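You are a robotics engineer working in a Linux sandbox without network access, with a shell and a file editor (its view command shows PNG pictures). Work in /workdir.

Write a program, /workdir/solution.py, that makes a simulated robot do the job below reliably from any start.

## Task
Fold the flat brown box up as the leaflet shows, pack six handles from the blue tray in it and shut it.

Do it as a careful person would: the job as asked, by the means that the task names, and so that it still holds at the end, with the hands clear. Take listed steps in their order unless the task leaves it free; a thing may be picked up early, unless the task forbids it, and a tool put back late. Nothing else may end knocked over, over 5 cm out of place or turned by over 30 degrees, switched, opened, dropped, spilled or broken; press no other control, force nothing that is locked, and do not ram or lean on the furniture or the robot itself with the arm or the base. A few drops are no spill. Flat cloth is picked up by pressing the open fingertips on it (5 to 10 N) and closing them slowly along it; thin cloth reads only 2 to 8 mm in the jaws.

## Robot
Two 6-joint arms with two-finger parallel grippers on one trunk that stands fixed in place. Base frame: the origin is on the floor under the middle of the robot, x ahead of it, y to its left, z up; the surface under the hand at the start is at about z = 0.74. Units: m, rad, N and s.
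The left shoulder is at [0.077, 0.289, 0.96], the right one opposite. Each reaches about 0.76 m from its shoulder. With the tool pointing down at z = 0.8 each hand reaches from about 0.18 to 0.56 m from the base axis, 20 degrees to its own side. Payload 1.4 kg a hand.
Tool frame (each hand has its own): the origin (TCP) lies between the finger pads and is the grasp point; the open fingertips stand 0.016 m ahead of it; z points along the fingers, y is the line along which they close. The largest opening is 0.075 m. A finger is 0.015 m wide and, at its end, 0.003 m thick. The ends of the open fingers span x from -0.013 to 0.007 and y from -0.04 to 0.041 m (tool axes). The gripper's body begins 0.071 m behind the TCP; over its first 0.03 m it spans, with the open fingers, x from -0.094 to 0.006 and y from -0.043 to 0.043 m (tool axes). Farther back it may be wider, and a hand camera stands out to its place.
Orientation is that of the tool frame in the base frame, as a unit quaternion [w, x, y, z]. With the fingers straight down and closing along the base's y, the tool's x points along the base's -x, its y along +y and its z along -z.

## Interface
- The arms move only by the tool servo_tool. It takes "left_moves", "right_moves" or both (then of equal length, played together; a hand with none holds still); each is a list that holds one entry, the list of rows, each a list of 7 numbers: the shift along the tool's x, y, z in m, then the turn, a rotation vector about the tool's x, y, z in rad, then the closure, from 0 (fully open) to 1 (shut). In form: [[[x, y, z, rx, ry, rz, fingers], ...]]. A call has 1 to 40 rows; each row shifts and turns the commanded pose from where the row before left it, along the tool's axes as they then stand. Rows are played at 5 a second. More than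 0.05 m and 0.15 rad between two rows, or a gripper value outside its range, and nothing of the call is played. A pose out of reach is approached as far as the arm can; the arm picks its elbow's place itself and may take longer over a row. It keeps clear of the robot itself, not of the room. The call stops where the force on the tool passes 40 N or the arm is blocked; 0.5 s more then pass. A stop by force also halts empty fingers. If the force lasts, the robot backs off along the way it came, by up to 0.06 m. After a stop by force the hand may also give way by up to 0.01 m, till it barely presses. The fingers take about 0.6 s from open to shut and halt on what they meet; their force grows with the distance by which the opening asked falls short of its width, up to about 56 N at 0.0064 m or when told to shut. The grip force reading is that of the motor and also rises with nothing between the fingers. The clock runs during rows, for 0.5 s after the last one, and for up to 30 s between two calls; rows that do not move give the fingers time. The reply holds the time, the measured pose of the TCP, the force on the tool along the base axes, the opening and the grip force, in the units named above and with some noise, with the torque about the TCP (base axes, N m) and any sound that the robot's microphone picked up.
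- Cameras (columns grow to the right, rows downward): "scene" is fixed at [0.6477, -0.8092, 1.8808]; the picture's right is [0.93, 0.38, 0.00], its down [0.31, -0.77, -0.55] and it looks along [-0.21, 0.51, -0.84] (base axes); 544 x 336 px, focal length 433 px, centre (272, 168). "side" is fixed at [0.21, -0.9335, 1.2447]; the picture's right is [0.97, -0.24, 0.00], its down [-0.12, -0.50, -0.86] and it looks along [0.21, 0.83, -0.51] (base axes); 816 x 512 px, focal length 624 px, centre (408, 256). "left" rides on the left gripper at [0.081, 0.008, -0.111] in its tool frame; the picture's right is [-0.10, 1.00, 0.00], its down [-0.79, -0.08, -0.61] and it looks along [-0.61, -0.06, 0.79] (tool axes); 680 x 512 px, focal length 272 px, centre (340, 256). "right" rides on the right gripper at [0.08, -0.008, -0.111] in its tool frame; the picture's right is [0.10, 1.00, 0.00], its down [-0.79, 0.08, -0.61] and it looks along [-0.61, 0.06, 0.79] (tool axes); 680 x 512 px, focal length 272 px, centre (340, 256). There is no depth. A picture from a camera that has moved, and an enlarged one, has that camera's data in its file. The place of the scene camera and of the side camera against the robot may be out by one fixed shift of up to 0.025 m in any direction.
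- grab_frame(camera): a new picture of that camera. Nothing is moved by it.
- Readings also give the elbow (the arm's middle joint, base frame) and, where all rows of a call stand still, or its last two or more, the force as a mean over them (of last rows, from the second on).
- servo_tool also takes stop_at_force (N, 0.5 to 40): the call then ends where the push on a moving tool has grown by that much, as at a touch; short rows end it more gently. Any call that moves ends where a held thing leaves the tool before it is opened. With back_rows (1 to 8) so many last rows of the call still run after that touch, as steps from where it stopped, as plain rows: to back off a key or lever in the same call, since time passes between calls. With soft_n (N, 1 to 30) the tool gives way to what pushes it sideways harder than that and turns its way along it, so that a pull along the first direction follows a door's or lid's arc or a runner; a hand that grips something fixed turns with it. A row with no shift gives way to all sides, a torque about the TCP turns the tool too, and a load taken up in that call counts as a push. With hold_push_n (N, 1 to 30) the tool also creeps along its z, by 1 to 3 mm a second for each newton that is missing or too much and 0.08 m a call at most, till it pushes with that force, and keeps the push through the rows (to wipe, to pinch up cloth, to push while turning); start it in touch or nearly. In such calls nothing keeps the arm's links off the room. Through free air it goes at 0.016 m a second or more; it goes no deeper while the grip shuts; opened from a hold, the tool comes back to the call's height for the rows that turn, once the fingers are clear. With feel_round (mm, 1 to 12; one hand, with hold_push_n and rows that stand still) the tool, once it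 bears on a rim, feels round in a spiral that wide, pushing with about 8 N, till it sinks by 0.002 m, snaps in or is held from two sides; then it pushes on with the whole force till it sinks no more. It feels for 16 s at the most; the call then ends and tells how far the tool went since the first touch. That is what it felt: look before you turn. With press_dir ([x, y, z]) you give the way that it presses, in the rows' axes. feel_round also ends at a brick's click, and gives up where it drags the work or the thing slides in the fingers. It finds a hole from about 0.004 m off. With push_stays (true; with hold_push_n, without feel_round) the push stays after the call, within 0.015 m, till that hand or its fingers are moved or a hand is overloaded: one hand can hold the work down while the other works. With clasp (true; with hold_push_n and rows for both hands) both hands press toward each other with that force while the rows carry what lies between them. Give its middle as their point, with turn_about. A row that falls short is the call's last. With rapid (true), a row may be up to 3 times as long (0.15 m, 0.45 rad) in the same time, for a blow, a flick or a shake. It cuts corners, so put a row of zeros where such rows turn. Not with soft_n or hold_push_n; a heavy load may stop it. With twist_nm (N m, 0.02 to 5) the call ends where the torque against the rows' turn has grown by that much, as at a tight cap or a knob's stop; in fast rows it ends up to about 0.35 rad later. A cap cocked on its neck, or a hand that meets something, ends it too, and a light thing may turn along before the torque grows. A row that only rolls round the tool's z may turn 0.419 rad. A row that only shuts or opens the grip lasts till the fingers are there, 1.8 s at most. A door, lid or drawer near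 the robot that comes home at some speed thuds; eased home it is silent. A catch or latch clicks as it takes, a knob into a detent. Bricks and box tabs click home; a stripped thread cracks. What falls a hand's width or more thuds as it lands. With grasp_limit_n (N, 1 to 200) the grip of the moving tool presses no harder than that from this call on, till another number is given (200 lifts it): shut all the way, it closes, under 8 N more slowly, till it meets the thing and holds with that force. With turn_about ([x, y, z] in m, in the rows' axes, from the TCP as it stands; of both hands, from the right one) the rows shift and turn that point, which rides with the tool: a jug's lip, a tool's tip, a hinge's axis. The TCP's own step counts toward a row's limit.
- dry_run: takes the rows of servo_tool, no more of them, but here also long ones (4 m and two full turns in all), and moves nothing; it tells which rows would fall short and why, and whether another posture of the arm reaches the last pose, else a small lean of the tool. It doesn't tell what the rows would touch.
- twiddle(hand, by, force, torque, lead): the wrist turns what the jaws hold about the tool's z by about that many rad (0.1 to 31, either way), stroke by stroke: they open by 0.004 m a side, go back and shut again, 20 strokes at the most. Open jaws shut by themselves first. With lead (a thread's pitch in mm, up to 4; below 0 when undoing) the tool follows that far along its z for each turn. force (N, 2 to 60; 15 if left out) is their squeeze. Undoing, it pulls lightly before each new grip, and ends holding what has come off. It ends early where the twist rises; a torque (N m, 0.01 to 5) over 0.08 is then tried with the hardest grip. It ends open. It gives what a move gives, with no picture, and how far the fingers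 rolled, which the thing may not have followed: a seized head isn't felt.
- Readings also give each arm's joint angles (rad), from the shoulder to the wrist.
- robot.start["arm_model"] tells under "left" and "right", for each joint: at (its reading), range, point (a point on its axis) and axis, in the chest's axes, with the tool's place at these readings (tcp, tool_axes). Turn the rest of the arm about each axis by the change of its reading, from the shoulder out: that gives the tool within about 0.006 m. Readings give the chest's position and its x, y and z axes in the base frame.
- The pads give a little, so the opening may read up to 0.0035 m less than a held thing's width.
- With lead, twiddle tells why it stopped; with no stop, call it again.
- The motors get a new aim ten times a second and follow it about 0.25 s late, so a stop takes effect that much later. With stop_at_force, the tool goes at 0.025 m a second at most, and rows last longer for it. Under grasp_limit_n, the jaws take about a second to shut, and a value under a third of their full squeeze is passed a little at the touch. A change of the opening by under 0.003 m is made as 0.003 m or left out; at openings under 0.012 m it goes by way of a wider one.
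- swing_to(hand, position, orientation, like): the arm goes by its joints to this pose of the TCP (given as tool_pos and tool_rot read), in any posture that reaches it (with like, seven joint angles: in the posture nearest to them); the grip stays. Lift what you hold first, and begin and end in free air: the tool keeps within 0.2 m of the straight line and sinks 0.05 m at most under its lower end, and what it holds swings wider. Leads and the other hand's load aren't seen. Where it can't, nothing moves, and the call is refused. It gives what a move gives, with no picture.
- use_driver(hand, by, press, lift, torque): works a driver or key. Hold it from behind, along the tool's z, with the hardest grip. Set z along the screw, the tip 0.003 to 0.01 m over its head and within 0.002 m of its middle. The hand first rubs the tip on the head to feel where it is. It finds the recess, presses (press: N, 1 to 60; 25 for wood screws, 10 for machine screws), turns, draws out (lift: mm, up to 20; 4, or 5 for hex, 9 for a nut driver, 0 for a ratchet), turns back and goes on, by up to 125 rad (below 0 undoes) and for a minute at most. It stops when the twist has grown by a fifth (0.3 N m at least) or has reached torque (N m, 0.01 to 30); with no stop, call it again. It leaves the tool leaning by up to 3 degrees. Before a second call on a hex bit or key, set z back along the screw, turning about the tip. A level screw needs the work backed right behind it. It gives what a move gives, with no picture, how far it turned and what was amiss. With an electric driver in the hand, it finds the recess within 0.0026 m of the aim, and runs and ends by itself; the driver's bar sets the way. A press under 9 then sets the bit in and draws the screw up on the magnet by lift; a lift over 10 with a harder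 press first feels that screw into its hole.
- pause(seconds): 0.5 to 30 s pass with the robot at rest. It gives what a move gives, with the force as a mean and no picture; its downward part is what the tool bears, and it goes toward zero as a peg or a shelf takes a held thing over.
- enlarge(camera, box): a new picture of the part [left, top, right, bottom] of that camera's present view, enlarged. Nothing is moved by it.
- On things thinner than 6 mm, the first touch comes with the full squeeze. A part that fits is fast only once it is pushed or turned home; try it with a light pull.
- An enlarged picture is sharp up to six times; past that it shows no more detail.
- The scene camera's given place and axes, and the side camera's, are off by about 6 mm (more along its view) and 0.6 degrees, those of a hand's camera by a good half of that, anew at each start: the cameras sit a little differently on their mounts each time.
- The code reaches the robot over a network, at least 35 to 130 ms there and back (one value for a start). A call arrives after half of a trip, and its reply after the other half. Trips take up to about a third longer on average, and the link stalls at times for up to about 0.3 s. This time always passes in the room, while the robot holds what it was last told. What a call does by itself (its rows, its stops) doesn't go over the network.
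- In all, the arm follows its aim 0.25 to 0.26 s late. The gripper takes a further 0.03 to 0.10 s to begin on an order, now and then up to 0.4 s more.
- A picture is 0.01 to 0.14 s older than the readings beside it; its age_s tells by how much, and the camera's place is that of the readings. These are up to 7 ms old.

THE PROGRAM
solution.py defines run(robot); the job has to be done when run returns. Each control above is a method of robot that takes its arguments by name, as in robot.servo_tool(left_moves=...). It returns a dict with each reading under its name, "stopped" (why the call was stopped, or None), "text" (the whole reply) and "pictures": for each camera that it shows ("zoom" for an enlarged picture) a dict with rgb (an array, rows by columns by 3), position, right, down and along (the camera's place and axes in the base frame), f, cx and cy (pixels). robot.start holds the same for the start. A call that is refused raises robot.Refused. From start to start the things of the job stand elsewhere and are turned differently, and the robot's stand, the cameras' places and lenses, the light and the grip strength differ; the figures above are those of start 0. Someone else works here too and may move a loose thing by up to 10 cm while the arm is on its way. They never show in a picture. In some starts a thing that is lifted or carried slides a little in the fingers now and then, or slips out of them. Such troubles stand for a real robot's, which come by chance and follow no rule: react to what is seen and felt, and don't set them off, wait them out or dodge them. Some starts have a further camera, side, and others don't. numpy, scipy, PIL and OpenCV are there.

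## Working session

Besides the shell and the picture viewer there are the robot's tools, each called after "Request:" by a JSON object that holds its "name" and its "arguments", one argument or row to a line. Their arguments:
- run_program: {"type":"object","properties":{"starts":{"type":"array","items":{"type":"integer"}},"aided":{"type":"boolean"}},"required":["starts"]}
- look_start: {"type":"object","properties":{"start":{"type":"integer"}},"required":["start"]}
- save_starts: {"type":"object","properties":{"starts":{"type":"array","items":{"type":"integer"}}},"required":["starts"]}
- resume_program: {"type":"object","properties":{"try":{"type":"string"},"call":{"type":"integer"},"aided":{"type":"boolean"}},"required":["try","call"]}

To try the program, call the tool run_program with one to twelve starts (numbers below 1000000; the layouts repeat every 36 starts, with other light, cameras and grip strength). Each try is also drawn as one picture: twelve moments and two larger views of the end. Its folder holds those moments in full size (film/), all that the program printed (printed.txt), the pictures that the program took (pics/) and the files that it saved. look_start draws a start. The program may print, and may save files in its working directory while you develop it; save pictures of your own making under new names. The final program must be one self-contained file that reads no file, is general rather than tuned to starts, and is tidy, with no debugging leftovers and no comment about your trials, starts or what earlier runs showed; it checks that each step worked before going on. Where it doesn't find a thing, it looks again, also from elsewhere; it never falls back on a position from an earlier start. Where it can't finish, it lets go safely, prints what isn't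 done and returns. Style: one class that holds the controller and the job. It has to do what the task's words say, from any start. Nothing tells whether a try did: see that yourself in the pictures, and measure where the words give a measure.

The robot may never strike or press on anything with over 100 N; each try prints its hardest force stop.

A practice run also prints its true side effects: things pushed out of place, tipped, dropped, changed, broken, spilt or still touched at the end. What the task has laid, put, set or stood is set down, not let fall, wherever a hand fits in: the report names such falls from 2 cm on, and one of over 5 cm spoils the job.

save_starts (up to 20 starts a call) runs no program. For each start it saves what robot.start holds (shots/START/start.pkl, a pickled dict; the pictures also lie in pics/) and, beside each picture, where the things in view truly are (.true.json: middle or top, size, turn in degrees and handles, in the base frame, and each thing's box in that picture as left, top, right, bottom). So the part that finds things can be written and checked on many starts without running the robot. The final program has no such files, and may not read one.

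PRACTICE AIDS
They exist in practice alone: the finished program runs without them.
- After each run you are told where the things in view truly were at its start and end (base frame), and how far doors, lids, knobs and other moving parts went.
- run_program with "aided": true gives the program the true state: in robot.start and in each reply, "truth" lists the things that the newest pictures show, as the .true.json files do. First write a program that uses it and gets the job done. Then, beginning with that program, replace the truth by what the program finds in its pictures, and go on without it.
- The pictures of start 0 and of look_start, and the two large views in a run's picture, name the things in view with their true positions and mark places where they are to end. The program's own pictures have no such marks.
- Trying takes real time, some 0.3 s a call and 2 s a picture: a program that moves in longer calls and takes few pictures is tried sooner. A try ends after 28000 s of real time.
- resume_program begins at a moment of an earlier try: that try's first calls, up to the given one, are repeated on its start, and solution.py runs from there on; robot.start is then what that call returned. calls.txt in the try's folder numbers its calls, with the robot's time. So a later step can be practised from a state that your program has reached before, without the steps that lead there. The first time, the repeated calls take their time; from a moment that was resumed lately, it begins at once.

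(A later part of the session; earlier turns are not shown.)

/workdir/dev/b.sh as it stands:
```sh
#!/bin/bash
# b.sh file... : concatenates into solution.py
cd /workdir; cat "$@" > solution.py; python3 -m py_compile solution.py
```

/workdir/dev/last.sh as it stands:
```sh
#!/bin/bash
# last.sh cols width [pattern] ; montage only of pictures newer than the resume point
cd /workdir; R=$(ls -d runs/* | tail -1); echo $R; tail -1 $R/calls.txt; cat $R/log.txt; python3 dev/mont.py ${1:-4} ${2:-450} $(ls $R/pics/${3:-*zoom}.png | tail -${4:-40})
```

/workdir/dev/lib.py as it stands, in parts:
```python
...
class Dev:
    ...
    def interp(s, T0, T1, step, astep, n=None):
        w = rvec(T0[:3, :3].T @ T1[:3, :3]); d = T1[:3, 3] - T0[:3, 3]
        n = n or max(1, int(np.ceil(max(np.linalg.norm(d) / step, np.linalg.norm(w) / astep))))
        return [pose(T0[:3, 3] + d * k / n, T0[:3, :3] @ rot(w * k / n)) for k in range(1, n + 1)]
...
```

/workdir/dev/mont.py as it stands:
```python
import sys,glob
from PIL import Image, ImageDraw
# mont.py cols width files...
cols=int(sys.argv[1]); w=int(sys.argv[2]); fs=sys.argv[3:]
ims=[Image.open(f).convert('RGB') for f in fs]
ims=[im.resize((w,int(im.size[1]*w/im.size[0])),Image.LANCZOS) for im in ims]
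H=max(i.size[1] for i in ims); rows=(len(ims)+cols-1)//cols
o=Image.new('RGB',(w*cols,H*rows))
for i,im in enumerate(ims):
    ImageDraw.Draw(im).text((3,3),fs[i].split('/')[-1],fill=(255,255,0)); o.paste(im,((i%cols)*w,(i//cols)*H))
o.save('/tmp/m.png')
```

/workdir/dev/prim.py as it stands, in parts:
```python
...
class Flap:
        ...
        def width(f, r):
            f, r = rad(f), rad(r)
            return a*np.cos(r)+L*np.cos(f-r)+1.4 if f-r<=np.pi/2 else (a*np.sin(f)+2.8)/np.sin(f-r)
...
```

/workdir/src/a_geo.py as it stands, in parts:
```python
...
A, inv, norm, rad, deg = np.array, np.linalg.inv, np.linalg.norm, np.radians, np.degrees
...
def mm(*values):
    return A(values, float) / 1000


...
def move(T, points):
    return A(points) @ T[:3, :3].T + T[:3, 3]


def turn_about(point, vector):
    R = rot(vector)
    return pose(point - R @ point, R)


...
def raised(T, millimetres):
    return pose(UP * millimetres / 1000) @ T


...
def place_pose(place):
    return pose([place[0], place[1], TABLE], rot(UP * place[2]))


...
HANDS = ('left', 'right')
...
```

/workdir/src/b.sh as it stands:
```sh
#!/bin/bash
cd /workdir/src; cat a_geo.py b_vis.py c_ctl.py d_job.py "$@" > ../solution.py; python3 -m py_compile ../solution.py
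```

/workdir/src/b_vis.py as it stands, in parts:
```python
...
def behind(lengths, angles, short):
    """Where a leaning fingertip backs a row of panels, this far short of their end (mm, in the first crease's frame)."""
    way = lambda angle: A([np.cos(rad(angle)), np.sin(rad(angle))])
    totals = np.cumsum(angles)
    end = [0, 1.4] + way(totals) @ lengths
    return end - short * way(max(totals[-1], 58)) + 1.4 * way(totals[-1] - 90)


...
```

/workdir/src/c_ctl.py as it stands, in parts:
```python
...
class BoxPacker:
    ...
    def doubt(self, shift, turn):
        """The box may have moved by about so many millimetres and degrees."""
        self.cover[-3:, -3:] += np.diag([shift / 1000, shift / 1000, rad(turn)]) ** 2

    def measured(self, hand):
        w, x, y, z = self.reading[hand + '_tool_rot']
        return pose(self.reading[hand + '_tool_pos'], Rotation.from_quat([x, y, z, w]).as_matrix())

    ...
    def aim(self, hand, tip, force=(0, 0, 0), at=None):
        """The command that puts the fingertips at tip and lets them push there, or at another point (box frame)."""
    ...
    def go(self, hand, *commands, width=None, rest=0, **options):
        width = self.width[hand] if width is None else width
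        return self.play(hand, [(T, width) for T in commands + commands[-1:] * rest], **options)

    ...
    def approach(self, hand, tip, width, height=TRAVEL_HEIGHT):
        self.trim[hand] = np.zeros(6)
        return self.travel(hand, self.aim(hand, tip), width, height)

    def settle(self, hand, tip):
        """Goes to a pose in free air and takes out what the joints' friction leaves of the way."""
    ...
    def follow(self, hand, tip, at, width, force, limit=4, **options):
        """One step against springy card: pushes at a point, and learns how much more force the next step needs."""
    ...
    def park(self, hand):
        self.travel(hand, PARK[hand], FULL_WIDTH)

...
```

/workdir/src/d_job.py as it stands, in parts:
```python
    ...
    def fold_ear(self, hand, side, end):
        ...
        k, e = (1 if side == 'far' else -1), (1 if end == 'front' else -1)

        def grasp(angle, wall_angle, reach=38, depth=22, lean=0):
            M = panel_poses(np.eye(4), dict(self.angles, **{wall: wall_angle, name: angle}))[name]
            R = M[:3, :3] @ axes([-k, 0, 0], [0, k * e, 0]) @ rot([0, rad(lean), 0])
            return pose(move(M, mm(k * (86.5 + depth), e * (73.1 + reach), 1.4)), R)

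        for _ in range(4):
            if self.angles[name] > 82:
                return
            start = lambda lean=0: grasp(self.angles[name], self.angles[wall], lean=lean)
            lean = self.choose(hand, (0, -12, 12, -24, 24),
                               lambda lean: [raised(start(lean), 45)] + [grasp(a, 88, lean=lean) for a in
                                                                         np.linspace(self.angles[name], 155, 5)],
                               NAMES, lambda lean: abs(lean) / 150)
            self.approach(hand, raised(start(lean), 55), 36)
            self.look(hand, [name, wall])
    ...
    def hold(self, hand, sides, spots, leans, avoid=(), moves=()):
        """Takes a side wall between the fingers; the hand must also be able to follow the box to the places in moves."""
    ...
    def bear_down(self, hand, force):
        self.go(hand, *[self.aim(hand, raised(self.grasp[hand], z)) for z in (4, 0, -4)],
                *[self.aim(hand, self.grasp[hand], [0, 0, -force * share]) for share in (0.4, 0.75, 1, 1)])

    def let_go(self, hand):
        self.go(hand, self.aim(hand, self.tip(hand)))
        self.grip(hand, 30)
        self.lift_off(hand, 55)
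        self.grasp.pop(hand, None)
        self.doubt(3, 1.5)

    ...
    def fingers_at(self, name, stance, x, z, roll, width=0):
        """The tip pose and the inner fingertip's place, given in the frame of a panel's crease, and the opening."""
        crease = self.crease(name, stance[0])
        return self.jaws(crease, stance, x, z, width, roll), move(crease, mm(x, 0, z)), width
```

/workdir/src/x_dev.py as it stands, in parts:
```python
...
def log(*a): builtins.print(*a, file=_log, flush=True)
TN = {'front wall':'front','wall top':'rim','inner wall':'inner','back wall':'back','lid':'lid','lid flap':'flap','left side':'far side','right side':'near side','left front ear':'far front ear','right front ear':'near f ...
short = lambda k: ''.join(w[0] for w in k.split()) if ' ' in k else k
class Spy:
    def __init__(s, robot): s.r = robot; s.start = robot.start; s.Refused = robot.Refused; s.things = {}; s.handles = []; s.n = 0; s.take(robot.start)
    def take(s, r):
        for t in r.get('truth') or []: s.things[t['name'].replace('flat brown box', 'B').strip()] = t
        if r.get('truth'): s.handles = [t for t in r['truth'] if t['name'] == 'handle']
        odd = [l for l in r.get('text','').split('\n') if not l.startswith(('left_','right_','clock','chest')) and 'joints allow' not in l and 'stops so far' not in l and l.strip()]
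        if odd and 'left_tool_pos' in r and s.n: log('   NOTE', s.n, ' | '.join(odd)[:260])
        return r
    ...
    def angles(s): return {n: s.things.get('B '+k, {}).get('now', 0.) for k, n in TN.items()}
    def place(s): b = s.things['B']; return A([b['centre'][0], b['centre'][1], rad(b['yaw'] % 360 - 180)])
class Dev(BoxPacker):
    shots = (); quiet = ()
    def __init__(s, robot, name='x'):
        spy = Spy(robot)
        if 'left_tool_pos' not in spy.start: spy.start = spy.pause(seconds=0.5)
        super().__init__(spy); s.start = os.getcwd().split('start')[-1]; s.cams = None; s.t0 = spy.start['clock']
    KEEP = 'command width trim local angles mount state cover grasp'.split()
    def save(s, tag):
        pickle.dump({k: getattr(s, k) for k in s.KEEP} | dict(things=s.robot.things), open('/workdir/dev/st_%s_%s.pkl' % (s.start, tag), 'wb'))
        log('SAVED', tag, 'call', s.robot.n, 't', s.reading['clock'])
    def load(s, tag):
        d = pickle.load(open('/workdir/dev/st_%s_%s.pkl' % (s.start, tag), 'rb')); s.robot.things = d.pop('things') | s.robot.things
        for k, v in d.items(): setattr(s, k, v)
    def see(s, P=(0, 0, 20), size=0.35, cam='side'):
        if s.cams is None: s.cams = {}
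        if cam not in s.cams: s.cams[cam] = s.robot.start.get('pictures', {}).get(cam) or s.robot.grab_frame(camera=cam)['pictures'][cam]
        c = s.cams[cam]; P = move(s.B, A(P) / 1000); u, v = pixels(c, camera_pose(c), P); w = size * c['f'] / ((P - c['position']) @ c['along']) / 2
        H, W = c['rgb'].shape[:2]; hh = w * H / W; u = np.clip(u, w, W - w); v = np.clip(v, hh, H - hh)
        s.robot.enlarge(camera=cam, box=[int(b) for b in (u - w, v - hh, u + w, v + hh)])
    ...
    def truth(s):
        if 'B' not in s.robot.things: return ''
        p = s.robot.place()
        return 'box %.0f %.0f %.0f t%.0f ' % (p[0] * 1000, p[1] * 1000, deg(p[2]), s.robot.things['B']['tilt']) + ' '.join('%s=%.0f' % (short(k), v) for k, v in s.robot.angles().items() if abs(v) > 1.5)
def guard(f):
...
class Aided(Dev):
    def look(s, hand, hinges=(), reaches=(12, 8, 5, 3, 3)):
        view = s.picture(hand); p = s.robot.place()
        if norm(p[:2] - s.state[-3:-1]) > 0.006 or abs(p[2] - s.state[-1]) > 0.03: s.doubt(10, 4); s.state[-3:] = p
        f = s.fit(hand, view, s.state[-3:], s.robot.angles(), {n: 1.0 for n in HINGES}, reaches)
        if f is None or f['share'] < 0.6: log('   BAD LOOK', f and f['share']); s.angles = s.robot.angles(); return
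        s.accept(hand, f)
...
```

Request:
{"name": "resume_program", "arguments": {
  "try": "045_start5",
  "call": 472,
  "aided": true
}}

```text
start 5: the program ran to its end; ended at 890 s after 55 calls; force stops 0; side effects: none; picture: runs/046_start5/film.png
truly, at the start (base frame, m): flat brown box middle [0.43, -0.17, 0.741], turned 180.0 degrees; handle middle [0.514, 0.126, 0.757], turned -80.0 degrees; flat brown box inside top [0.43, -0.172, 0.743], turned 180.0 degrees; handle middle [0.333, 0.162, 0.757], turned -74.0 degrees; handle middle [0.499, 0.197, 0.757], turned -70.0 degrees; handle middle [0.416, 0.179, 0.757], turned -81.0 degrees; handle middle [0.431, 0.109, 0.757], turned -73.0 degrees; handle middle [0.348, 0.091, 0.757], turned -84.0 degrees; flat brown box right front ear middle [0.32, -0.067, 0.741], turned to -0.0 degrees (shut 90.0, open 0.0); flat brown box right side middle [0.319, -0.17, 0.741], turned to 0.0 degrees (shut 90.0, open 0.0); flat brown box front wall middle [0.43, -0.069, 0.741], turned to -0.0 degrees (shut 90.0, open 0.0); flat brown box wall top middle [0.43, -0.042, 0.741], turned to -0.0 degrees (shut 90.0, open 0.0); flat brown box inner wall middle [0.43, -0.015, 0.741], turned to 0.0 degrees (shut 90.0, open 0.0); flat brown box right back ear middle [0.319, -0.27, 0.741], turned to 0.0 degrees (shut 90.0, open 0.0); flat brown box back wall middle [0.43, -0.271, 0.741], turned to -0.0 degrees (shut 90.0, open 0.0); flat brown box left front ear middle [0.541, -0.068, 0.741], turned to -0.0 degrees (shut 90.0, open 0.0)
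truly, at the end (base frame, m): flat brown box middle [0.4, -0.122, 0.741], turned 172.0 degrees; handle middle [0.514, 0.126, 0.757], turned -80.0 degrees; flat brown box inside top [0.4, -0.124, 0.743], turned 172.0 degrees; handle middle [0.333, 0.162, 0.757], turned -74.0 degrees; handle middle [0.499, 0.197, 0.757], turned -70.0 degrees; handle middle [0.416, 0.179, 0.757], turned -81.0 degrees; handle middle [0.431, 0.109, 0.757], turned -73.0 degrees; handle middle [0.348, 0.091, 0.757], turned -84.0 degrees; flat brown box wall top middle [0.411, -0.049, 0.79], turned to 80.5 degrees (shut 90.0, open 0.0); flat brown box inner wall middle [0.41, -0.053, 0.767], turned to 98.5 degrees (shut 90.0, open 0.0); flat brown box front wall middle [0.411, -0.046, 0.766], turned to 89.5 degrees (shut 90.0, open 0.0); flat brown box right front ear middle [0.354, -0.042, 0.765], turned to 89.6 degrees (shut 90.0, open 0.0); flat brown box right side middle [0.315, -0.11, 0.766], turned to 90.2 degrees (shut 90.0, open 0.0); flat brown box left side middle [0.486, -0.134, 0.766], turned to 90.1 degrees (shut 90.0, open 0.0); flat brown box right back ear middle [0.331, -0.19, 0.765], turned to 82.4 degrees (shut 90.0, open 0.0); flat brown box left back ear middle [0.449, -0.203, 0.765], turned to 89.8 degrees (shut 90.0, open 0.0)
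truly, parts that move: flat brown box right front ear turns from 90 (shut) to 0 (open) degrees: -0 at the start, -0 to 89.6 on the way, 89.6 at the end; flat brown box right side turns from 90 (shut) to 0 (open) degrees: 0 at the start, 0 to 90.3 on the way, 90.2 at the end; flat brown box front wall turns from 90 (shut) to 0 (open) degrees: -0 at the start, -0 to 89.5 on the way, 89.5 at the end; flat brown box wall top turns from 90 (shut) to 0 (open) degrees: -0 at the start, -0 to 80.5 on the way, 80.5 at the end; flat brown box inner wall turns from 90 (shut) to 0 (open) degrees: 0 at the start, 0 to 98.8 on the way, 98.5 at the end; flat brown box right back ear turns from 90 (shut) to 0 (open) degrees: 0 at the start, 0 to 82.4 on the way, 82.4 at the end; flat brown box back wall turns from 90 (shut) to 0 (open) degrees: -0 at the start, -0.2 to 1.5 on the way, 1.5 at the end; flat brown box left front ear turns from 90 (shut) to 0 (open) degrees: -0 at the start, -0 to -0 on the way, -0 at the end
```

```bash
cd /workdir; bash dev/last.sh 4 480 '*zoom' 12 | sed 's/front=90 rim=80 inner=99//; s/fs=90 ns=90 ffe=90 nfe=90//' | cut -c1-220
```

```text
runs/046_start5
527 890.4 s enlarge
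   choose right (0, -1, 0) room 0.43 free 29
   choose left ('near', 25, 1, -20) room 0.73 free 23
hold    l t848 [-88 24 21|-86 24 21] F 1 -0 2 gap 2.0 g 56 
st      r t850 [0 -283 8|0 -283 8] F -0 -0 -1 gap 0.0 g 38 box 400 -124 -9 t6 front=90 rim=80 inner=98 flap=90  fbe=90 nbe=82 fw=77 nw=84
st      r t854 [-1 -251 5|-1 -251 5] F 1 -1 -2 gap 0.0 g 38 box 400 -122 -8 t0 front=90 rim=80 inner=98 lid=3 flap=90  fbe=90 nbe=82 fw=77 nw=84
follow  r t855 [ 0.1 -0.1  1. ] [ 1. -3. -1.] [-1 -252 35|-1 -252 35] F 0 -0 -0 gap 0.0 g 38 
follow  r t856 [0.2 0.3 1.1] [1. 1. 1.] [-1 -247 56|-1 -247 56] F -0 -2 -1 gap 0.0 g 37 
follow  r t857 [0.2 1.4 0.4] [-0.  4. -0.] [0 -233 84|0 -233 84] F 2 -4 -1 gap 0.0 g 38 
follow  r t858 [ 0.1  1.9 -0.2] [-1.  1. -2.] [1 -203 113|1 -203 113] F -1 -1 0 gap 0.0 g 38 
follow  r t859 [-0.1  1.   0.2] [-1. -3.  0.] [1 -166 134|1 -166 134] F 2 -2 1 gap 0.0 g 38 
follow  r t860 [-0.3  0.4  0.9] [-1. -1.  2.] [1 -138 148|1 -138 148] F 0 -1 -1 gap 0.0 g 38 
follow  r t861 [-0.2  0.8  0.2] [ 0. -0. -2.] [-0 -107 162|-0 -107 162] F 1 -2 1 gap 0.0 g 38 
follow  r t862 [-0.   0.1  0.1] [ 1. -4. -2.] [-1 -75 165|-1 -75 165] F 1 0 0 gap 0.0 g 38 
follow  r t863 [ 0.1  0.2 -0.3] [ 1. -1. -1.] [-1 -61 164|-1 -61 164] F 1 -0 -0 gap 0.0 g 38 
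st      r t863 [-1 -61 164|-1 -61 164] F 1 -0 -0 gap 0.0 g 38 box 401 -122 -8 t0 front=90 rim=80 inner=98 lid=26 flap=90  fbe=90 nbe=82 fw=77 nw=84
SAVED lidup call 500 t 863.0
follow  r t864 [ 0.2  0.1 -0.4] [ 1. -2. -1.] [-1 -46 161|-1 -46 161] F 1 -1 0 gap 0.0 g 38 
follow  r t865 [ 0.2  0.4 -1.3] [ 0. -2. -4.] [-0 -28 157|-0 -28 157] F -0 -0 1 gap 0.0 g 37 
follow  r t866 [ 0.3  1.  -1.8] [ 1.  2. -1.] [-1 -14 144|-1 -14 144] F -0 -1 0 gap 0.0 g 38 
follow  r t867 [ 0.2  0.9 -1.7] [-0.  0.  0.] [0 3 131|0 3 131] F 0 0 0 gap 0.0 g 38 
st      r t867 [0 3 131|0 3 131] F 0 0 0 gap 0.0 g 38 box 401 -122 -8 t0 front=90 rim=80 inner=98 lid=26 flap=90  fbe=90 nbe=82 fw=77 nw=84
st      r t876 [-0 3 131|-0 3 131] F 1 -0 0 gap 0.0 g 38 box 400 -122 -8 t0 front=90 rim=80 inner=98 lid=26 flap=90  fbe=90 nbe=82 fw=77 nw=84
SAVED lid45 call 510 t 876.1
follow  r t877 [ 0.4  0.7 -1.5] [3. 0. 2.] [-3 13 114|-3 13 114] F -4 -1 0 gap 0.0 g 38 
follow  r t878 [ 0.3  0.7 -2. ] [-0.  0. -1.] [0 22 104|0 22 104] F 0 -1 -0 gap 0.0 g 38 
follow  r t879 [ 0.3  0.5 -2. ] [ 0. -0. -1.] [-0 28 90|-0 28 90] F 2 -1 0 gap 0.0 g 38 
st      r t879 [-0 28 90|-0 28 90] F 2 -1 0 gap 0.0 g 38 box 400 -122 -8 t0 front=90 rim=80 inner=98 lid=26 flap=90  fbe=90 nbe=82 fw=77 nw=84
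follow  r t880 [ 0.4  0.4 -1.9] [1. 0. 0.] [-1 30 80|-1 30 80] F -1 -2 0 gap 0.0 g 38 
st      r t880 [-1 30 80|-1 30 80] F -1 -2 0 gap 0.0 g 38 box 400 -122 -8 t0 front=90 rim=80 inner=98 lid=26 flap=90  fbe=90 nbe=82 fw=77 nw=84
follow  r t882 [ 0.3  0.5 -2. ] [1. 1. 0.] [-1 31 70|-1 31 70] F 0 -0 0 gap 0.0 g 37 
st      r t882 [-1 31 70|-1 31 70] F 0 -0 0 gap 0.0 g 37 box 400 -122 -8 t0 front=90 rim=80 inner=98 lid=26 flap=90  fbe=90 nbe=82 fw=77 nw=84
follow  r t883 [ 0.3  0.5 -2.1] [-0.  0. -1.] [0 34 62|0 34 62] F 0 1 0 gap 0.0 g 38 
st      r t883 [0 34 62|0 34 62] F 0 1 0 gap 0.0 g 38 box 400 -122 -8 t0 front=90 rim=80 inner=98 lid=26 flap=90  fbe=90 nbe=82 fw=77 nw=84
follow  r t884 [ 0.2  0.3 -2. ] [0. 0. 0.] [-0 34 51|-0 34 51] F -1 -0 -0 gap 0.0 g 38 
st      r t884 [-0 34 51|-0 34 51] F -1 -0 -0 gap 0.0 g 38 box 400 -122 -8 t0 front=90 rim=80 inner=98 lid=26 flap=90  fbe=90 nbe=82 fw=77 nw=84
follow  r t885 [ 0.3  0.8 -4. ] [ 6. 13. 17.] [-6 29 34|-6 29 34] F -1 -1 -0 gap 0.0 g 38 
st      r t885 [-6 29 34|-6 29 34] F -1 -1 -0 gap 0.0 g 38 box 400 -122 -8 t0 front=90 rim=80 inner=98 lid=26 flap=90  fbe=90 nbe=82 fw=77 nw=84
st      r t890 [-8 31 126|-8 31 126] F -0 0 -0 gap 0.0 g 38 box 400 -122 -8 t0 front=90 rim=80 inner=98 lid=26 flap=90  fbe=90 nbe=82 fw=77 nw=84
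```

View /tmp/m.png

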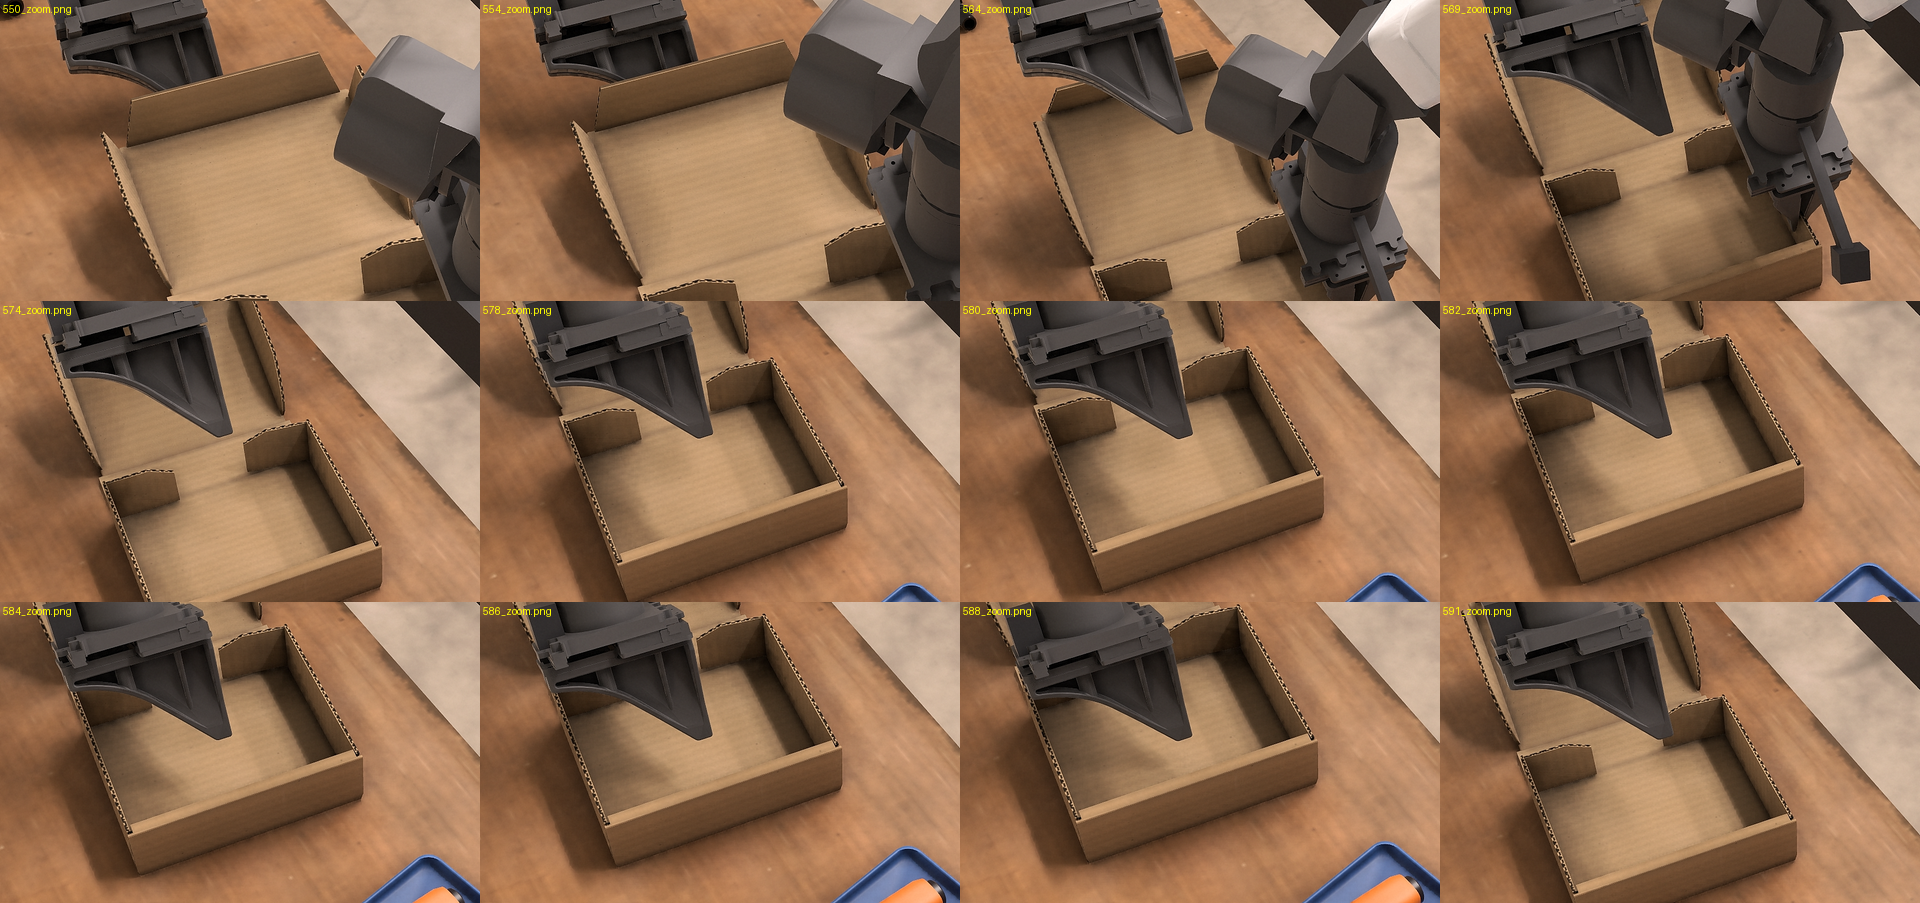

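```bash
cd /workdir; sed -n '488,492p' runs/046_start5/calls.txt; cat > src/e3.py <<'E'
LID=(48.2,143.7)
def push(d,hand,stance,back,lid,short,roll,N,limit=3):
    t=rad(back+lid)
    return d.follow(hand,*d.fingers_at('back',stance,*behind(LID,(back,lid),short),roll), N*A([0,np.sin(t),np.cos(t)]),limit)
@guard
def run(robot):
    d = Aided(robot); d.load('lidup'); d.robot.n=490
    d.quiet=('planted','shut','rolled'); d.shots=('st',)
    stance=(0,-1,0)
    d.command['right']=d.aim('right', d.fingers_at('back',stance,176,7,-42)[0])
    d.see((0,-100,40),0.4)
    for k in range(12):
        a=d.robot.angles()
        push(d,'right',stance,a['back']+4,a['lid']+7,min(15+8*k,60),-42,1.0,6)
        d.see((0,-100,40),0.4); a=d.robot.angles(); log({k:a[k] for k in ('back','lid','near back ear','far back ear','near side')}, d.robot.things['B']['tilt'])
        if a['back']+a['lid']>115: break
E
src/b.sh x_dev.py e3.py
```

```text
488 851.7 s servo_tool
489 853.7 s servo_tool
490 853.8 s enlarge
491 854.8 s servo_tool
492 855.9 s servo_tool
```

Request:
{"name": "resume_program", "arguments": {
  "try": "046_start5",
  "call": 490,
  "aided": true
}}

```text
start 5: the program ran to its end; ended at 868 s after 26 calls; force stops 0; side effects: flat box right side is still touched; flat box lid is still touched; picture: runs/047_start5/film.png
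truly, at the start (base frame, m): flat brown box middle [0.43, -0.17, 0.741], turned 180.0 degrees; handle middle [0.514, 0.126, 0.757], turned -80.0 degrees; flat brown box inside top [0.43, -0.172, 0.743], turned 180.0 degrees; handle middle [0.333, 0.162, 0.757], turned -74.0 degrees; handle middle [0.499, 0.197, 0.757], turned -70.0 degrees; handle middle [0.416, 0.179, 0.757], turned -81.0 degrees; handle middle [0.431, 0.109, 0.757], turned -73.0 degrees; handle middle [0.348, 0.091, 0.757], turned -84.0 degrees; flat brown box right front ear middle [0.32, -0.067, 0.741], turned to -0.0 degrees (shut 90.0, open 0.0); flat brown box right side middle [0.319, -0.17, 0.741], turned to 0.0 degrees (shut 90.0, open 0.0); flat brown box front wall middle [0.43, -0.069, 0.741], turned to -0.0 degrees (shut 90.0, open 0.0); flat brown box wall top middle [0.43, -0.042, 0.741], turned to -0.0 degrees (shut 90.0, open 0.0); flat brown box inner wall middle [0.43, -0.015, 0.741], turned to 0.0 degrees (shut 90.0, open 0.0); flat brown box right back ear middle [0.319, -0.27, 0.741], turned to 0.0 degrees (shut 90.0, open 0.0); flat brown box back wall middle [0.43, -0.271, 0.741], turned to -0.0 degrees (shut 90.0, open 0.0); flat brown box left front ear middle [0.541, -0.068, 0.741], turned to -0.0 degrees (shut 90.0, open 0.0)
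truly, at the end (base frame, m): flat brown box middle [0.401, -0.117, 0.741], turned 174.0 degrees; handle middle [0.514, 0.126, 0.757], turned -80.0 degrees; flat brown box inside top [0.401, -0.119, 0.743], turned 174.0 degrees; handle middle [0.333, 0.162, 0.757], turned -74.0 degrees; handle middle [0.499, 0.197, 0.757], turned -70.0 degrees; handle middle [0.416, 0.179, 0.757], turned -81.0 degrees; handle middle [0.431, 0.109, 0.757], turned -73.0 degrees; handle middle [0.348, 0.091, 0.757], turned -84.0 degrees; flat brown box lid flap middle [0.372, -0.381, 0.776], turned to 89.6 degrees (shut 90.0, open 0.0); flat brown box right side middle [0.315, -0.108, 0.766], turned to 90.8 degrees (shut 90.0, open 0.0); flat brown box lid middle [0.38, -0.312, 0.75], turned to 3.2 degrees (shut 90.0, open 0.0); flat brown box inner wall middle [0.408, -0.048, 0.767], turned to 98.5 degrees (shut 90.0, open 0.0); flat brown box wall top middle [0.409, -0.044, 0.79], turned to 80.5 degrees (shut 90.0, open 0.0); flat brown box front wall middle [0.409, -0.041, 0.766], turned to 89.5 degrees (shut 90.0, open 0.0); flat brown box right back ear middle [0.333, -0.187, 0.765], turned to 81.7 degrees (shut 90.0, open 0.0); flat brown box right lid wing middle [0.296, -0.304, 0.768], turned to 83.6 degrees (shut 90.0, open 0.0)
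truly, parts that move: flat brown box right front ear turns from 90 (shut) to 0 (open) degrees: -0 at the start, -0 to -0 on the way, -0 at the end; flat brown box right side turns from 90 (shut) to 0 (open) degrees: 0 at the start, 0 to 90.8 on the way, 90.8 at the end; flat brown box front wall turns from 90 (shut) to 0 (open) degrees: -0 at the start, -0 to 89.5 on the way, 89.5 at the end; flat brown box wall top turns from 90 (shut) to 0 (open) degrees: -0 at the start, -0 to 80.5 on the way, 80.5 at the end; flat brown box inner wall turns from 90 (shut) to 0 (open) degrees: 0 at the start, 0 to 98.6 on the way, 98.5 at the end; flat brown box right back ear turns from 90 (shut) to 0 (open) degrees: 0 at the start, 0 to 81.7 on the way, 81.7 at the end; flat brown box back wall turns from 90 (shut) to 0 (open) degrees: -0 at the start, -0 to -0 on the way, -0 at the end; flat brown box left front ear turns from 90 (shut) to 0 (open) degrees: -0 at the start, -0 to -0 on the way, -0 at the end
```

```bash
cd /workdir; bash dev/last.sh 4 480 '*zoom' 8 | cut -c1-120
```

```text
runs/047_start5
516 868.2 s enlarge
follow  r t855 [ 0.1 -0.1  1. ] [ 1. -3. -1.] [-1 -252 33|-1 -252 33] F 0 0 -1 gap 0.0 g 38 
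{'back': 1.5, 'lid': 6.6, 'near back ear': 81.7, 'far back ear': 89.8, 'near side': 90.3} 0
follow  r t856 [0.2 0.4 0.8] [1. 2. 0.] [-1 -250 32|-1 -250 32] F 1 -3 -1 gap 0.0 g 38 
{'back': 1.5, 'lid': 6.6, 'near back ear': 81.7, 'far back ear': 89.8, 'near side': 90.3} 0
follow  r t858 [ 0.1  1.7 -0.1] [-2.  6. -1.] [2 -250 27|2 -250 27] F -1 -4 -0 gap 0.0 g 38 
{'back': 1.5, 'lid': 6.6, 'near back ear': 81.7, 'far back ear': 89.8, 'near side': 90.3} 0
follow  r t859 [-0.1  3.4 -1.3] [-5.  9. -2.] [5 -250 20|5 -250 20] F -0 -5 1 gap 0.0 g 38 
{'back': 1.5, 'lid': 6.4, 'near back ear': 81.7, 'far back ear': 89.8, 'near side': 90.4} 0
follow  r t860 [-0.6  4.8 -1.4] [-8. 13.  4.] [8 -249 8|8 -249 8] F 1 -6 1 gap 0.0 g 38 
{'back': 1.5, 'lid': 4.2, 'near back ear': 81.7, 'far back ear': 89.8, 'near side': 90.7} 0
follow  r t861 [-0.7  5.3 -2.3] [-9. 14. -4.] [9 -248 3|9 -248 3] F -0 -11 5 gap 0.0 g 38 
{'back': 1.5, 'lid': 3.3, 'near back ear': 81.7, 'far back ear': 89.8, 'near side': 90.8} 0
follow  r t862 [-0.5  4.9 -2.9] [ -9.  16. -10.] [9 -248 3|9 -248 3] F -0 -12 9 gap 0.0 g 38 
{'back': 1.5, 'lid': 3.3, 'near back ear': 81.7, 'far back ear': 89.8, 'near side': 90.8} 0
follow  r t863 [-0.4  4.7 -3.1] [-9. 17. -9.] [9 -248 2|9 -248 2] F -0 -12 10 gap 0.0 g 38 
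{'back': 1.5, 'lid': 3.3, 'near back ear': 81.7, 'far back ear': 89.8, 'near side': 90.8} 0
follow  r t865 [-0.3  4.6 -3.2] [-9. 17. -9.] [9 -248 2|9 -248 2] F 0 -13 10 gap 0.0 g 38 
{'back': 1.5, 'lid': 3.3, 'near back ear': 81.7, 'far back ear': 89.8, 'near side': 90.8} 0
follow  r t866 [-0.3  4.6 -3.2] [-9. 17. -9.] [9 -248 2|9 -248 2] F 0 -11 10 gap 0.0 g 38 
{'back': 1.5, 'lid': 3.2, 'near back ear': 81.7, 'far back ear': 89.8, 'near side': 90.8} 0
follow  r t867 [-0.3  4.6 -3.2] [ -9.  17. -10.] [9 -248 2|9 -248 2] F -0 -10 10 gap 0.0 g 38 
{'back': 1.5, 'lid': 3.2, 'near back ear': 81.7, 'far back ear': 89.8, 'near side': 90.8} 0
follow  r t868 [-0.3  4.5 -3.2] [ -9.  17. -10.] [9 -248 2|9 -248 2] F 0 -11 10 gap 0.0 g 38 
{'back': 1.5, 'lid': 3.2, 'near back ear': 81.7, 'far back ear': 89.8, 'near side': 90.8} 0
```

View /tmp/m.png

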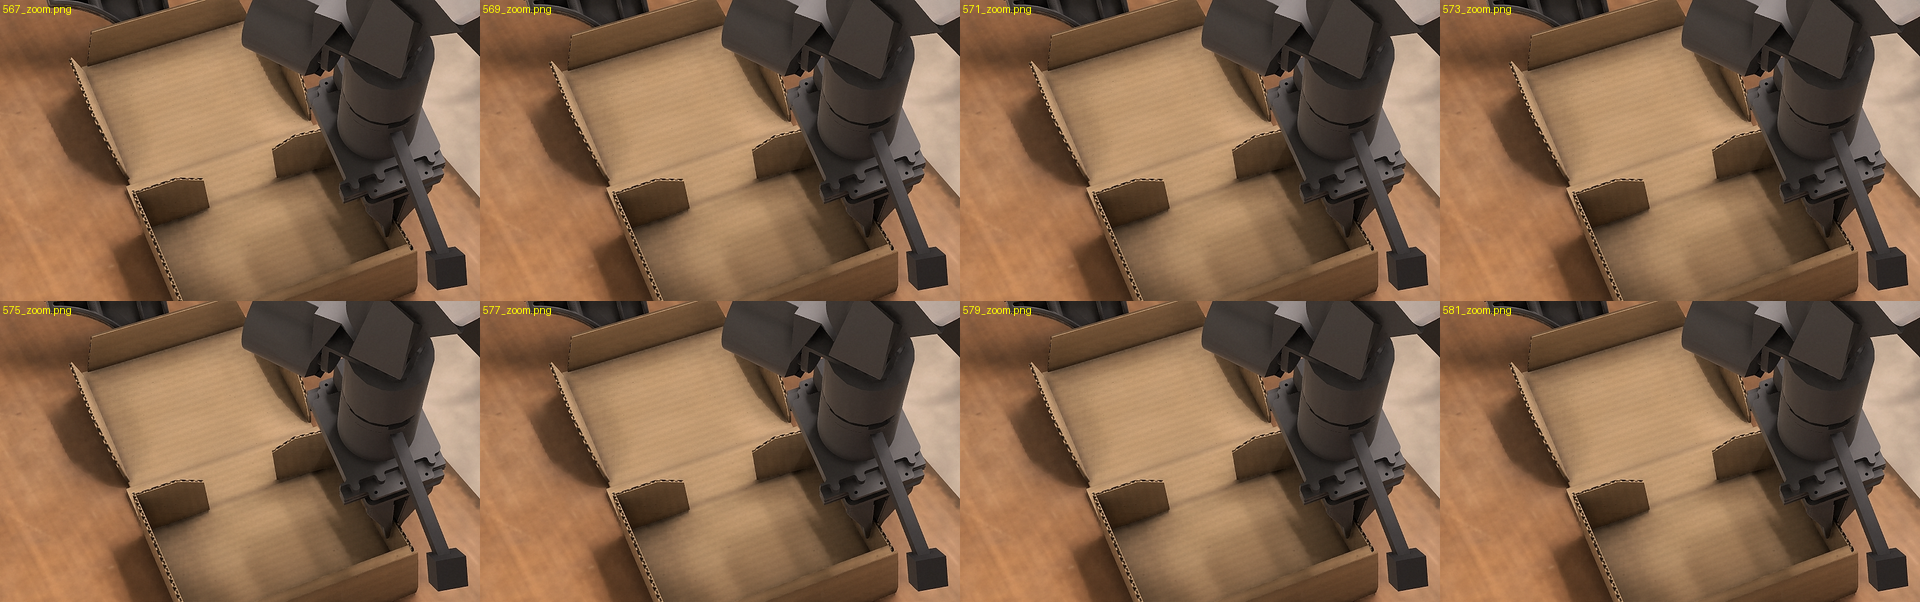

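```bash
cd /workdir; python3 - <<'E'
s=open('src/x_dev.py').read()
s=s.replace("        if r.get('truth'): s.handles","""        fresh = {t['name'].replace('flat brown box', 'B').strip() for t in r.get('truth') or []}
        if 'B lid' in fresh and 'B back wall' not in fresh and s.things['B']['tilt'] < 2:
            p = move(inv(place_pose(s.place())), s.things['B lid']['pivot'])
            s.things['B back wall'] = dict(now=round(float(deg(np.arctan2(p[2] - 0.0012, -p[1] - 0.0765))), 1))
        if fresh: s.fresh = fresh
        if r.get('truth'): s.handles""")
s=s.replace("'%s=%.0f' % (short(k), v) for k, v in s.robot.angles().items() if abs(v) > 1.5)","'%s=%.0f%s' % (short(k), v, '?' * ('B ' + NT[k] not in s.robot.fresh)) for k, v in s.robot.angles().items() if abs(v) > 1.5 and k not in s.mute)")
s=s.replace("short = lambda","NT = {v: k for k, v in TN.items()}\nshort = lambda").replace("quiet = ()","quiet = (); mute = (); cam = 'side'; size = 0.35").replace("s.handles = []; s.n = 0","s.handles = []; s.fresh = set(); s.n = 0")
s=s.replace("def see(s, P=(0, 0, 20), size=0.35, cam='side'):\n","def see(s, P=(0, 0, 20), size=None, cam=None):\n        size, cam = size or s.size, cam or s.cam\n")
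open('src/x_dev.py','w').write(s)
E
cat > src/e3.py <<'E'
LID=(48.2,143.7)
def push(d,hand,stance,back,lid,short,roll,N,limit=3):
    t=rad(back+lid)
    return d.follow(hand,*d.fingers_at('back',stance,*behind(LID,(back,lid),short),roll), N*A([0,np.sin(t),np.cos(t)]),limit)
@guard
def run(robot):
    d = Aided(robot); d.load('lidup'); d.robot.n=490
    d.quiet=('planted','shut','rolled'); d.shots=('st',); d.cam='scene'; d.mute=('front','rim','inner','far side','near side','far front ear','near front ear')
    stance=(0,-1,0)
    d.command['right']=d.aim('right', d.fingers_at('back',stance,176,7,-42)[0])
    for b,l in ((8,8),(14,10),(18,20),(20,32),(22,45),(25,58),(35,58),(45,55),(60,55)):
        push(d,'right',stance,b,l,np.interp(b+l,[16,60],[18,45]),-42,1.0,4)
        d.see((0,-130,60),0.5); log(b,l,d.truth())
E
src/b.sh x_dev.py e3.py
```

```text
(no output)
```

Request:
{"name": "resume_program", "arguments": {
  "try": "046_start5",
  "call": 490,
  "aided": true
}}

```text
start 5: the program ran to its end; ended at 864 s after 19 calls; force stops 0; side effects: flat box lid is still touched; flat box right side is still touched; picture: runs/048_start5/film.png
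truly, at the start (base frame, m): flat brown box middle [0.43, -0.17, 0.741], turned 180.0 degrees; handle middle [0.514, 0.126, 0.757], turned -80.0 degrees; flat brown box inside top [0.43, -0.172, 0.743], turned 180.0 degrees; handle middle [0.333, 0.162, 0.757], turned -74.0 degrees; handle middle [0.499, 0.197, 0.757], turned -70.0 degrees; handle middle [0.416, 0.179, 0.757], turned -81.0 degrees; handle middle [0.431, 0.109, 0.757], turned -73.0 degrees; handle middle [0.348, 0.091, 0.757], turned -84.0 degrees; flat brown box right front ear middle [0.32, -0.067, 0.741], turned to -0.0 degrees (shut 90.0, open 0.0); flat brown box right side middle [0.319, -0.17, 0.741], turned to 0.0 degrees (shut 90.0, open 0.0); flat brown box front wall middle [0.43, -0.069, 0.741], turned to -0.0 degrees (shut 90.0, open 0.0); flat brown box wall top middle [0.43, -0.042, 0.741], turned to -0.0 degrees (shut 90.0, open 0.0); flat brown box inner wall middle [0.43, -0.015, 0.741], turned to 0.0 degrees (shut 90.0, open 0.0); flat brown box right back ear middle [0.319, -0.27, 0.741], turned to 0.0 degrees (shut 90.0, open 0.0); flat brown box back wall middle [0.43, -0.271, 0.741], turned to -0.0 degrees (shut 90.0, open 0.0); flat brown box left front ear middle [0.541, -0.068, 0.741], turned to -0.0 degrees (shut 90.0, open 0.0)
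truly, at the end (base frame, m): flat brown box middle [0.403, -0.116, 0.741], turned 174.0 degrees; handle middle [0.514, 0.126, 0.757], turned -80.0 degrees; flat brown box inside top [0.403, -0.118, 0.743], turned 174.0 degrees; handle middle [0.333, 0.162, 0.757], turned -74.0 degrees; handle middle [0.499, 0.197, 0.757], turned -70.0 degrees; handle middle [0.416, 0.179, 0.757], turned -81.0 degrees; handle middle [0.431, 0.109, 0.757], turned -73.0 degrees; handle middle [0.348, 0.091, 0.757], turned -84.0 degrees; flat brown box right side middle [0.317, -0.107, 0.766], turned to 90.3 degrees (shut 90.0, open 0.0); flat brown box lid flap middle [0.397, -0.18, 0.886], turned to 89.5 degrees (shut 90.0, open 0.0); flat brown box right front ear middle [0.354, -0.037, 0.765], turned to 89.6 degrees (shut 90.0, open 0.0); flat brown box lid middle [0.393, -0.218, 0.823], turned to 90.8 degrees (shut 90.0, open 0.0); flat brown box inner wall middle [0.41, -0.047, 0.767], turned to 98.5 degrees (shut 90.0, open 0.0); flat brown box wall top middle [0.411, -0.043, 0.79], turned to 80.5 degrees (shut 90.0, open 0.0); flat brown box front wall middle [0.411, -0.039, 0.766], turned to 89.5 degrees (shut 90.0, open 0.0); flat brown box right lid wing middle [0.311, -0.192, 0.821], turned to 83.5 degrees (shut 90.0, open 0.0)
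truly, parts that move: flat brown box right front ear turns from 90 (shut) to 0 (open) degrees: -0 at the start, -0 to 89.6 on the way, 89.6 at the end; flat brown box right side turns from 90 (shut) to 0 (open) degrees: 0 at the start, 0 to 90.3 on the way, 90.3 at the end; flat brown box front wall turns from 90 (shut) to 0 (open) degrees: -0 at the start, -0 to 89.5 on the way, 89.5 at the end; flat brown box wall top turns from 90 (shut) to 0 (open) degrees: -0 at the start, -0 to 80.5 on the way, 80.5 at the end; flat brown box inner wall turns from 90 (shut) to 0 (open) degrees: 0 at the start, 0 to 98.5 on the way, 98.5 at the end; flat brown box right back ear turns from 90 (shut) to 0 (open) degrees: 0 at the start, 0 to 82 on the way, 82 at the end; flat brown box back wall turns from 90 (shut) to 0 (open) degrees: -0 at the start, -0 to -0 on the way, -0 at the end; flat brown box left front ear turns from 90 (shut) to 0 (open) degrees: -0 at the start, -0 to -0 on the way, -0 at the end
```

```bash
cd /workdir; bash dev/last.sh 4 480 '*zoom' 8 | cut -c1-120
```

```text
runs/048_start5
509 864.3 s enlarge
follow  r t855 [ 0.1 -0.1  1.1] [ 2. -3. -0.] [-2 -251 31|-2 -251 31] F -1 1 -1 gap 0.0 g 38 
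8 8 box 400 -122 -8 t0 back=8? lid=7 flap=90 fbe=90? nbe=82 fw=77? nw=84
follow  r t856 [0.2 0.3 1.1] [1. 2. 1.] [-1 -244 50|-1 -244 50] F 1 -2 -1 gap 0.0 g 38 
14 10 box 400 -122 -8 t0 back=12? lid=10 flap=90 fbe=90? nbe=82 fw=77? nw=84
follow  r t857 [ 0.1  2.2 -0.1] [-3.  8. -0.] [3 -227 77|3 -227 77] F -0 -4 0 gap 0.0 g 38 
18 20 box 401 -121 -8 t0 back=15? lid=19 flap=90 fbe=90? nbe=82 fw=77? nw=84
follow  r t858 [-0.1  1.6 -0.2] [-1. -3. -2.] [1 -187 98|1 -187 98] F 2 -3 -0 gap 0.0 g 38 
20 32 box 401 -121 -8 t0 back=15? lid=37 flap=90 fbe=90? nbe=82? fw=77 nw=84
follow  r t860 [-0.1  1.3 -0.2] [-0. -1. -0.] [0 -160 110|0 -160 110] F 1 -2 -0 gap 0.0 g 38 
22 45 box 401 -121 -8 t0 back=16? lid=51 flap=90 fbe=90? nbe=82? fw=77 nw=84
follow  r t861 [-0.2  0.6  0.5] [-0. -1.  2.] [0 -132 117|0 -132 117] F 0 -2 0 gap 0.0 g 38 
25 58 box 401 -121 -8 t0 back=16? lid=66 flap=90 fbe=90? nbe=82? fw=77 nw=84
follow  r t862 [-0.1  0.8  0.4] [1. 1. 1.] [-1 -113 126|-1 -113 126] F 0 -1 -0 gap 0.0 g 38 
35 58 box 401 -121 -8 t0 back=16? lid=76 flap=90 fbe=90? nbe=82? fw=77 nw=84
follow  r t863 [-0.1  0.4  0.4] [ 0. -2. -1.] [-0 -93 133|-0 -93 133] F 0 -1 0 gap 0.0 g 38 
45 55 box 401 -121 -8 t0 back=15? lid=87 flap=90 fbe=90? nbe=82? fw=77 nw=84
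follow  r t864 [ 0.1  4.6 -2.1] [-2. 18.  1.] [2 -78 132|2 -78 132] F 1 -8 3 gap 0.0 g 38 
60 55 box 403 -116 -6 t0 back=16? lid=91 flap=90 fbe=90? nbe=82 fw=77? nw=84
```

View /tmp/m.png

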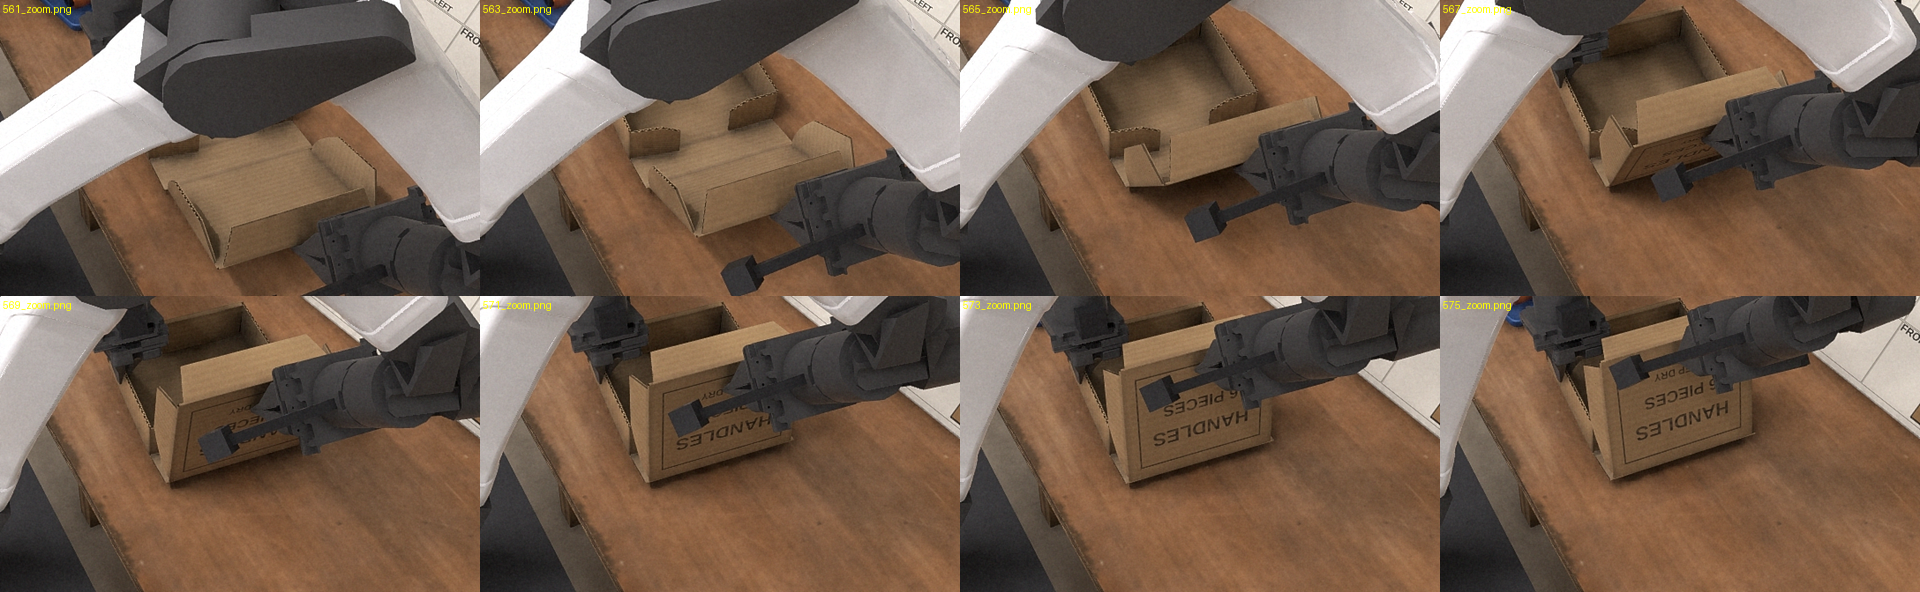

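```bash
cd /workdir; sed -i 's/if self.angles\[name\] > 82:/if self.angles[name] > 87:/' src/d_job.py; cat > src/e3.py <<'E'
LID=(48.2,143.7)
def push(d,hand,stance,back,lid,short,roll,N,limit=3):
    t=rad(back+lid)
    return d.follow(hand,*d.fingers_at('back',stance,*behind(LID,(back,lid),short),roll), N*A([0,np.sin(t),np.cos(t)]),limit)
@guard
def run(robot):
    d = Aided(robot); d.load('wings'); d.robot.n=472
    d.quiet=('planted','shut','rolled'); d.cam='scene'; d.mute=('front','rim','inner','far side','near side','far front ear','near front ear')
    d.command={h:d.measured(h) for h in HANDS}; d.width['right']=55
    d.doubt(20,3); d.see(cam='side'); d.look('right')
    d.hold('left',('far',),(40,),(-30,-20,20,30))
    d.fold_ear('right','near','back')
    d.let_go('left'); d.park('left')
    stance = (0,-1,0)
    d.approach('right', raised(d.fingers_at('back',stance,207,8,-42)[0],40), 0); d.look('right')
    d.hold('left',('near','far'),(30,),(-35,-25,25,35))
    G=d.grasp['left']
    d.settle('right', d.fingers_at('back',stance,207,8,-42)[0])
    d.go('left', d.aim('left', raised(turn_about(mm(0,78,0),[-rad(7),0,0])@G,2)), rest=1)
    d.go('right', *[d.aim('right', d.fingers_at('back',stance,x,7,-42)[0]) for x in (190,176)])
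    d.bear_down('left',12)
    d.save('under')
    for b,l in ((8,8),(16,12),(26,16),(38,18),(50,18),(62,18),(74,18),(84,18),(90,20)):
        push(d,'right',stance,b,l,np.interp(b+l,[16,60],[18,45]),-42,1.0,4)
        d.see((0,-130,60),0.5); log(b,l,d.truth())
    d.save('lidup')
E
src/b.sh x_dev.py e3.py
```

```text
(no output)
```

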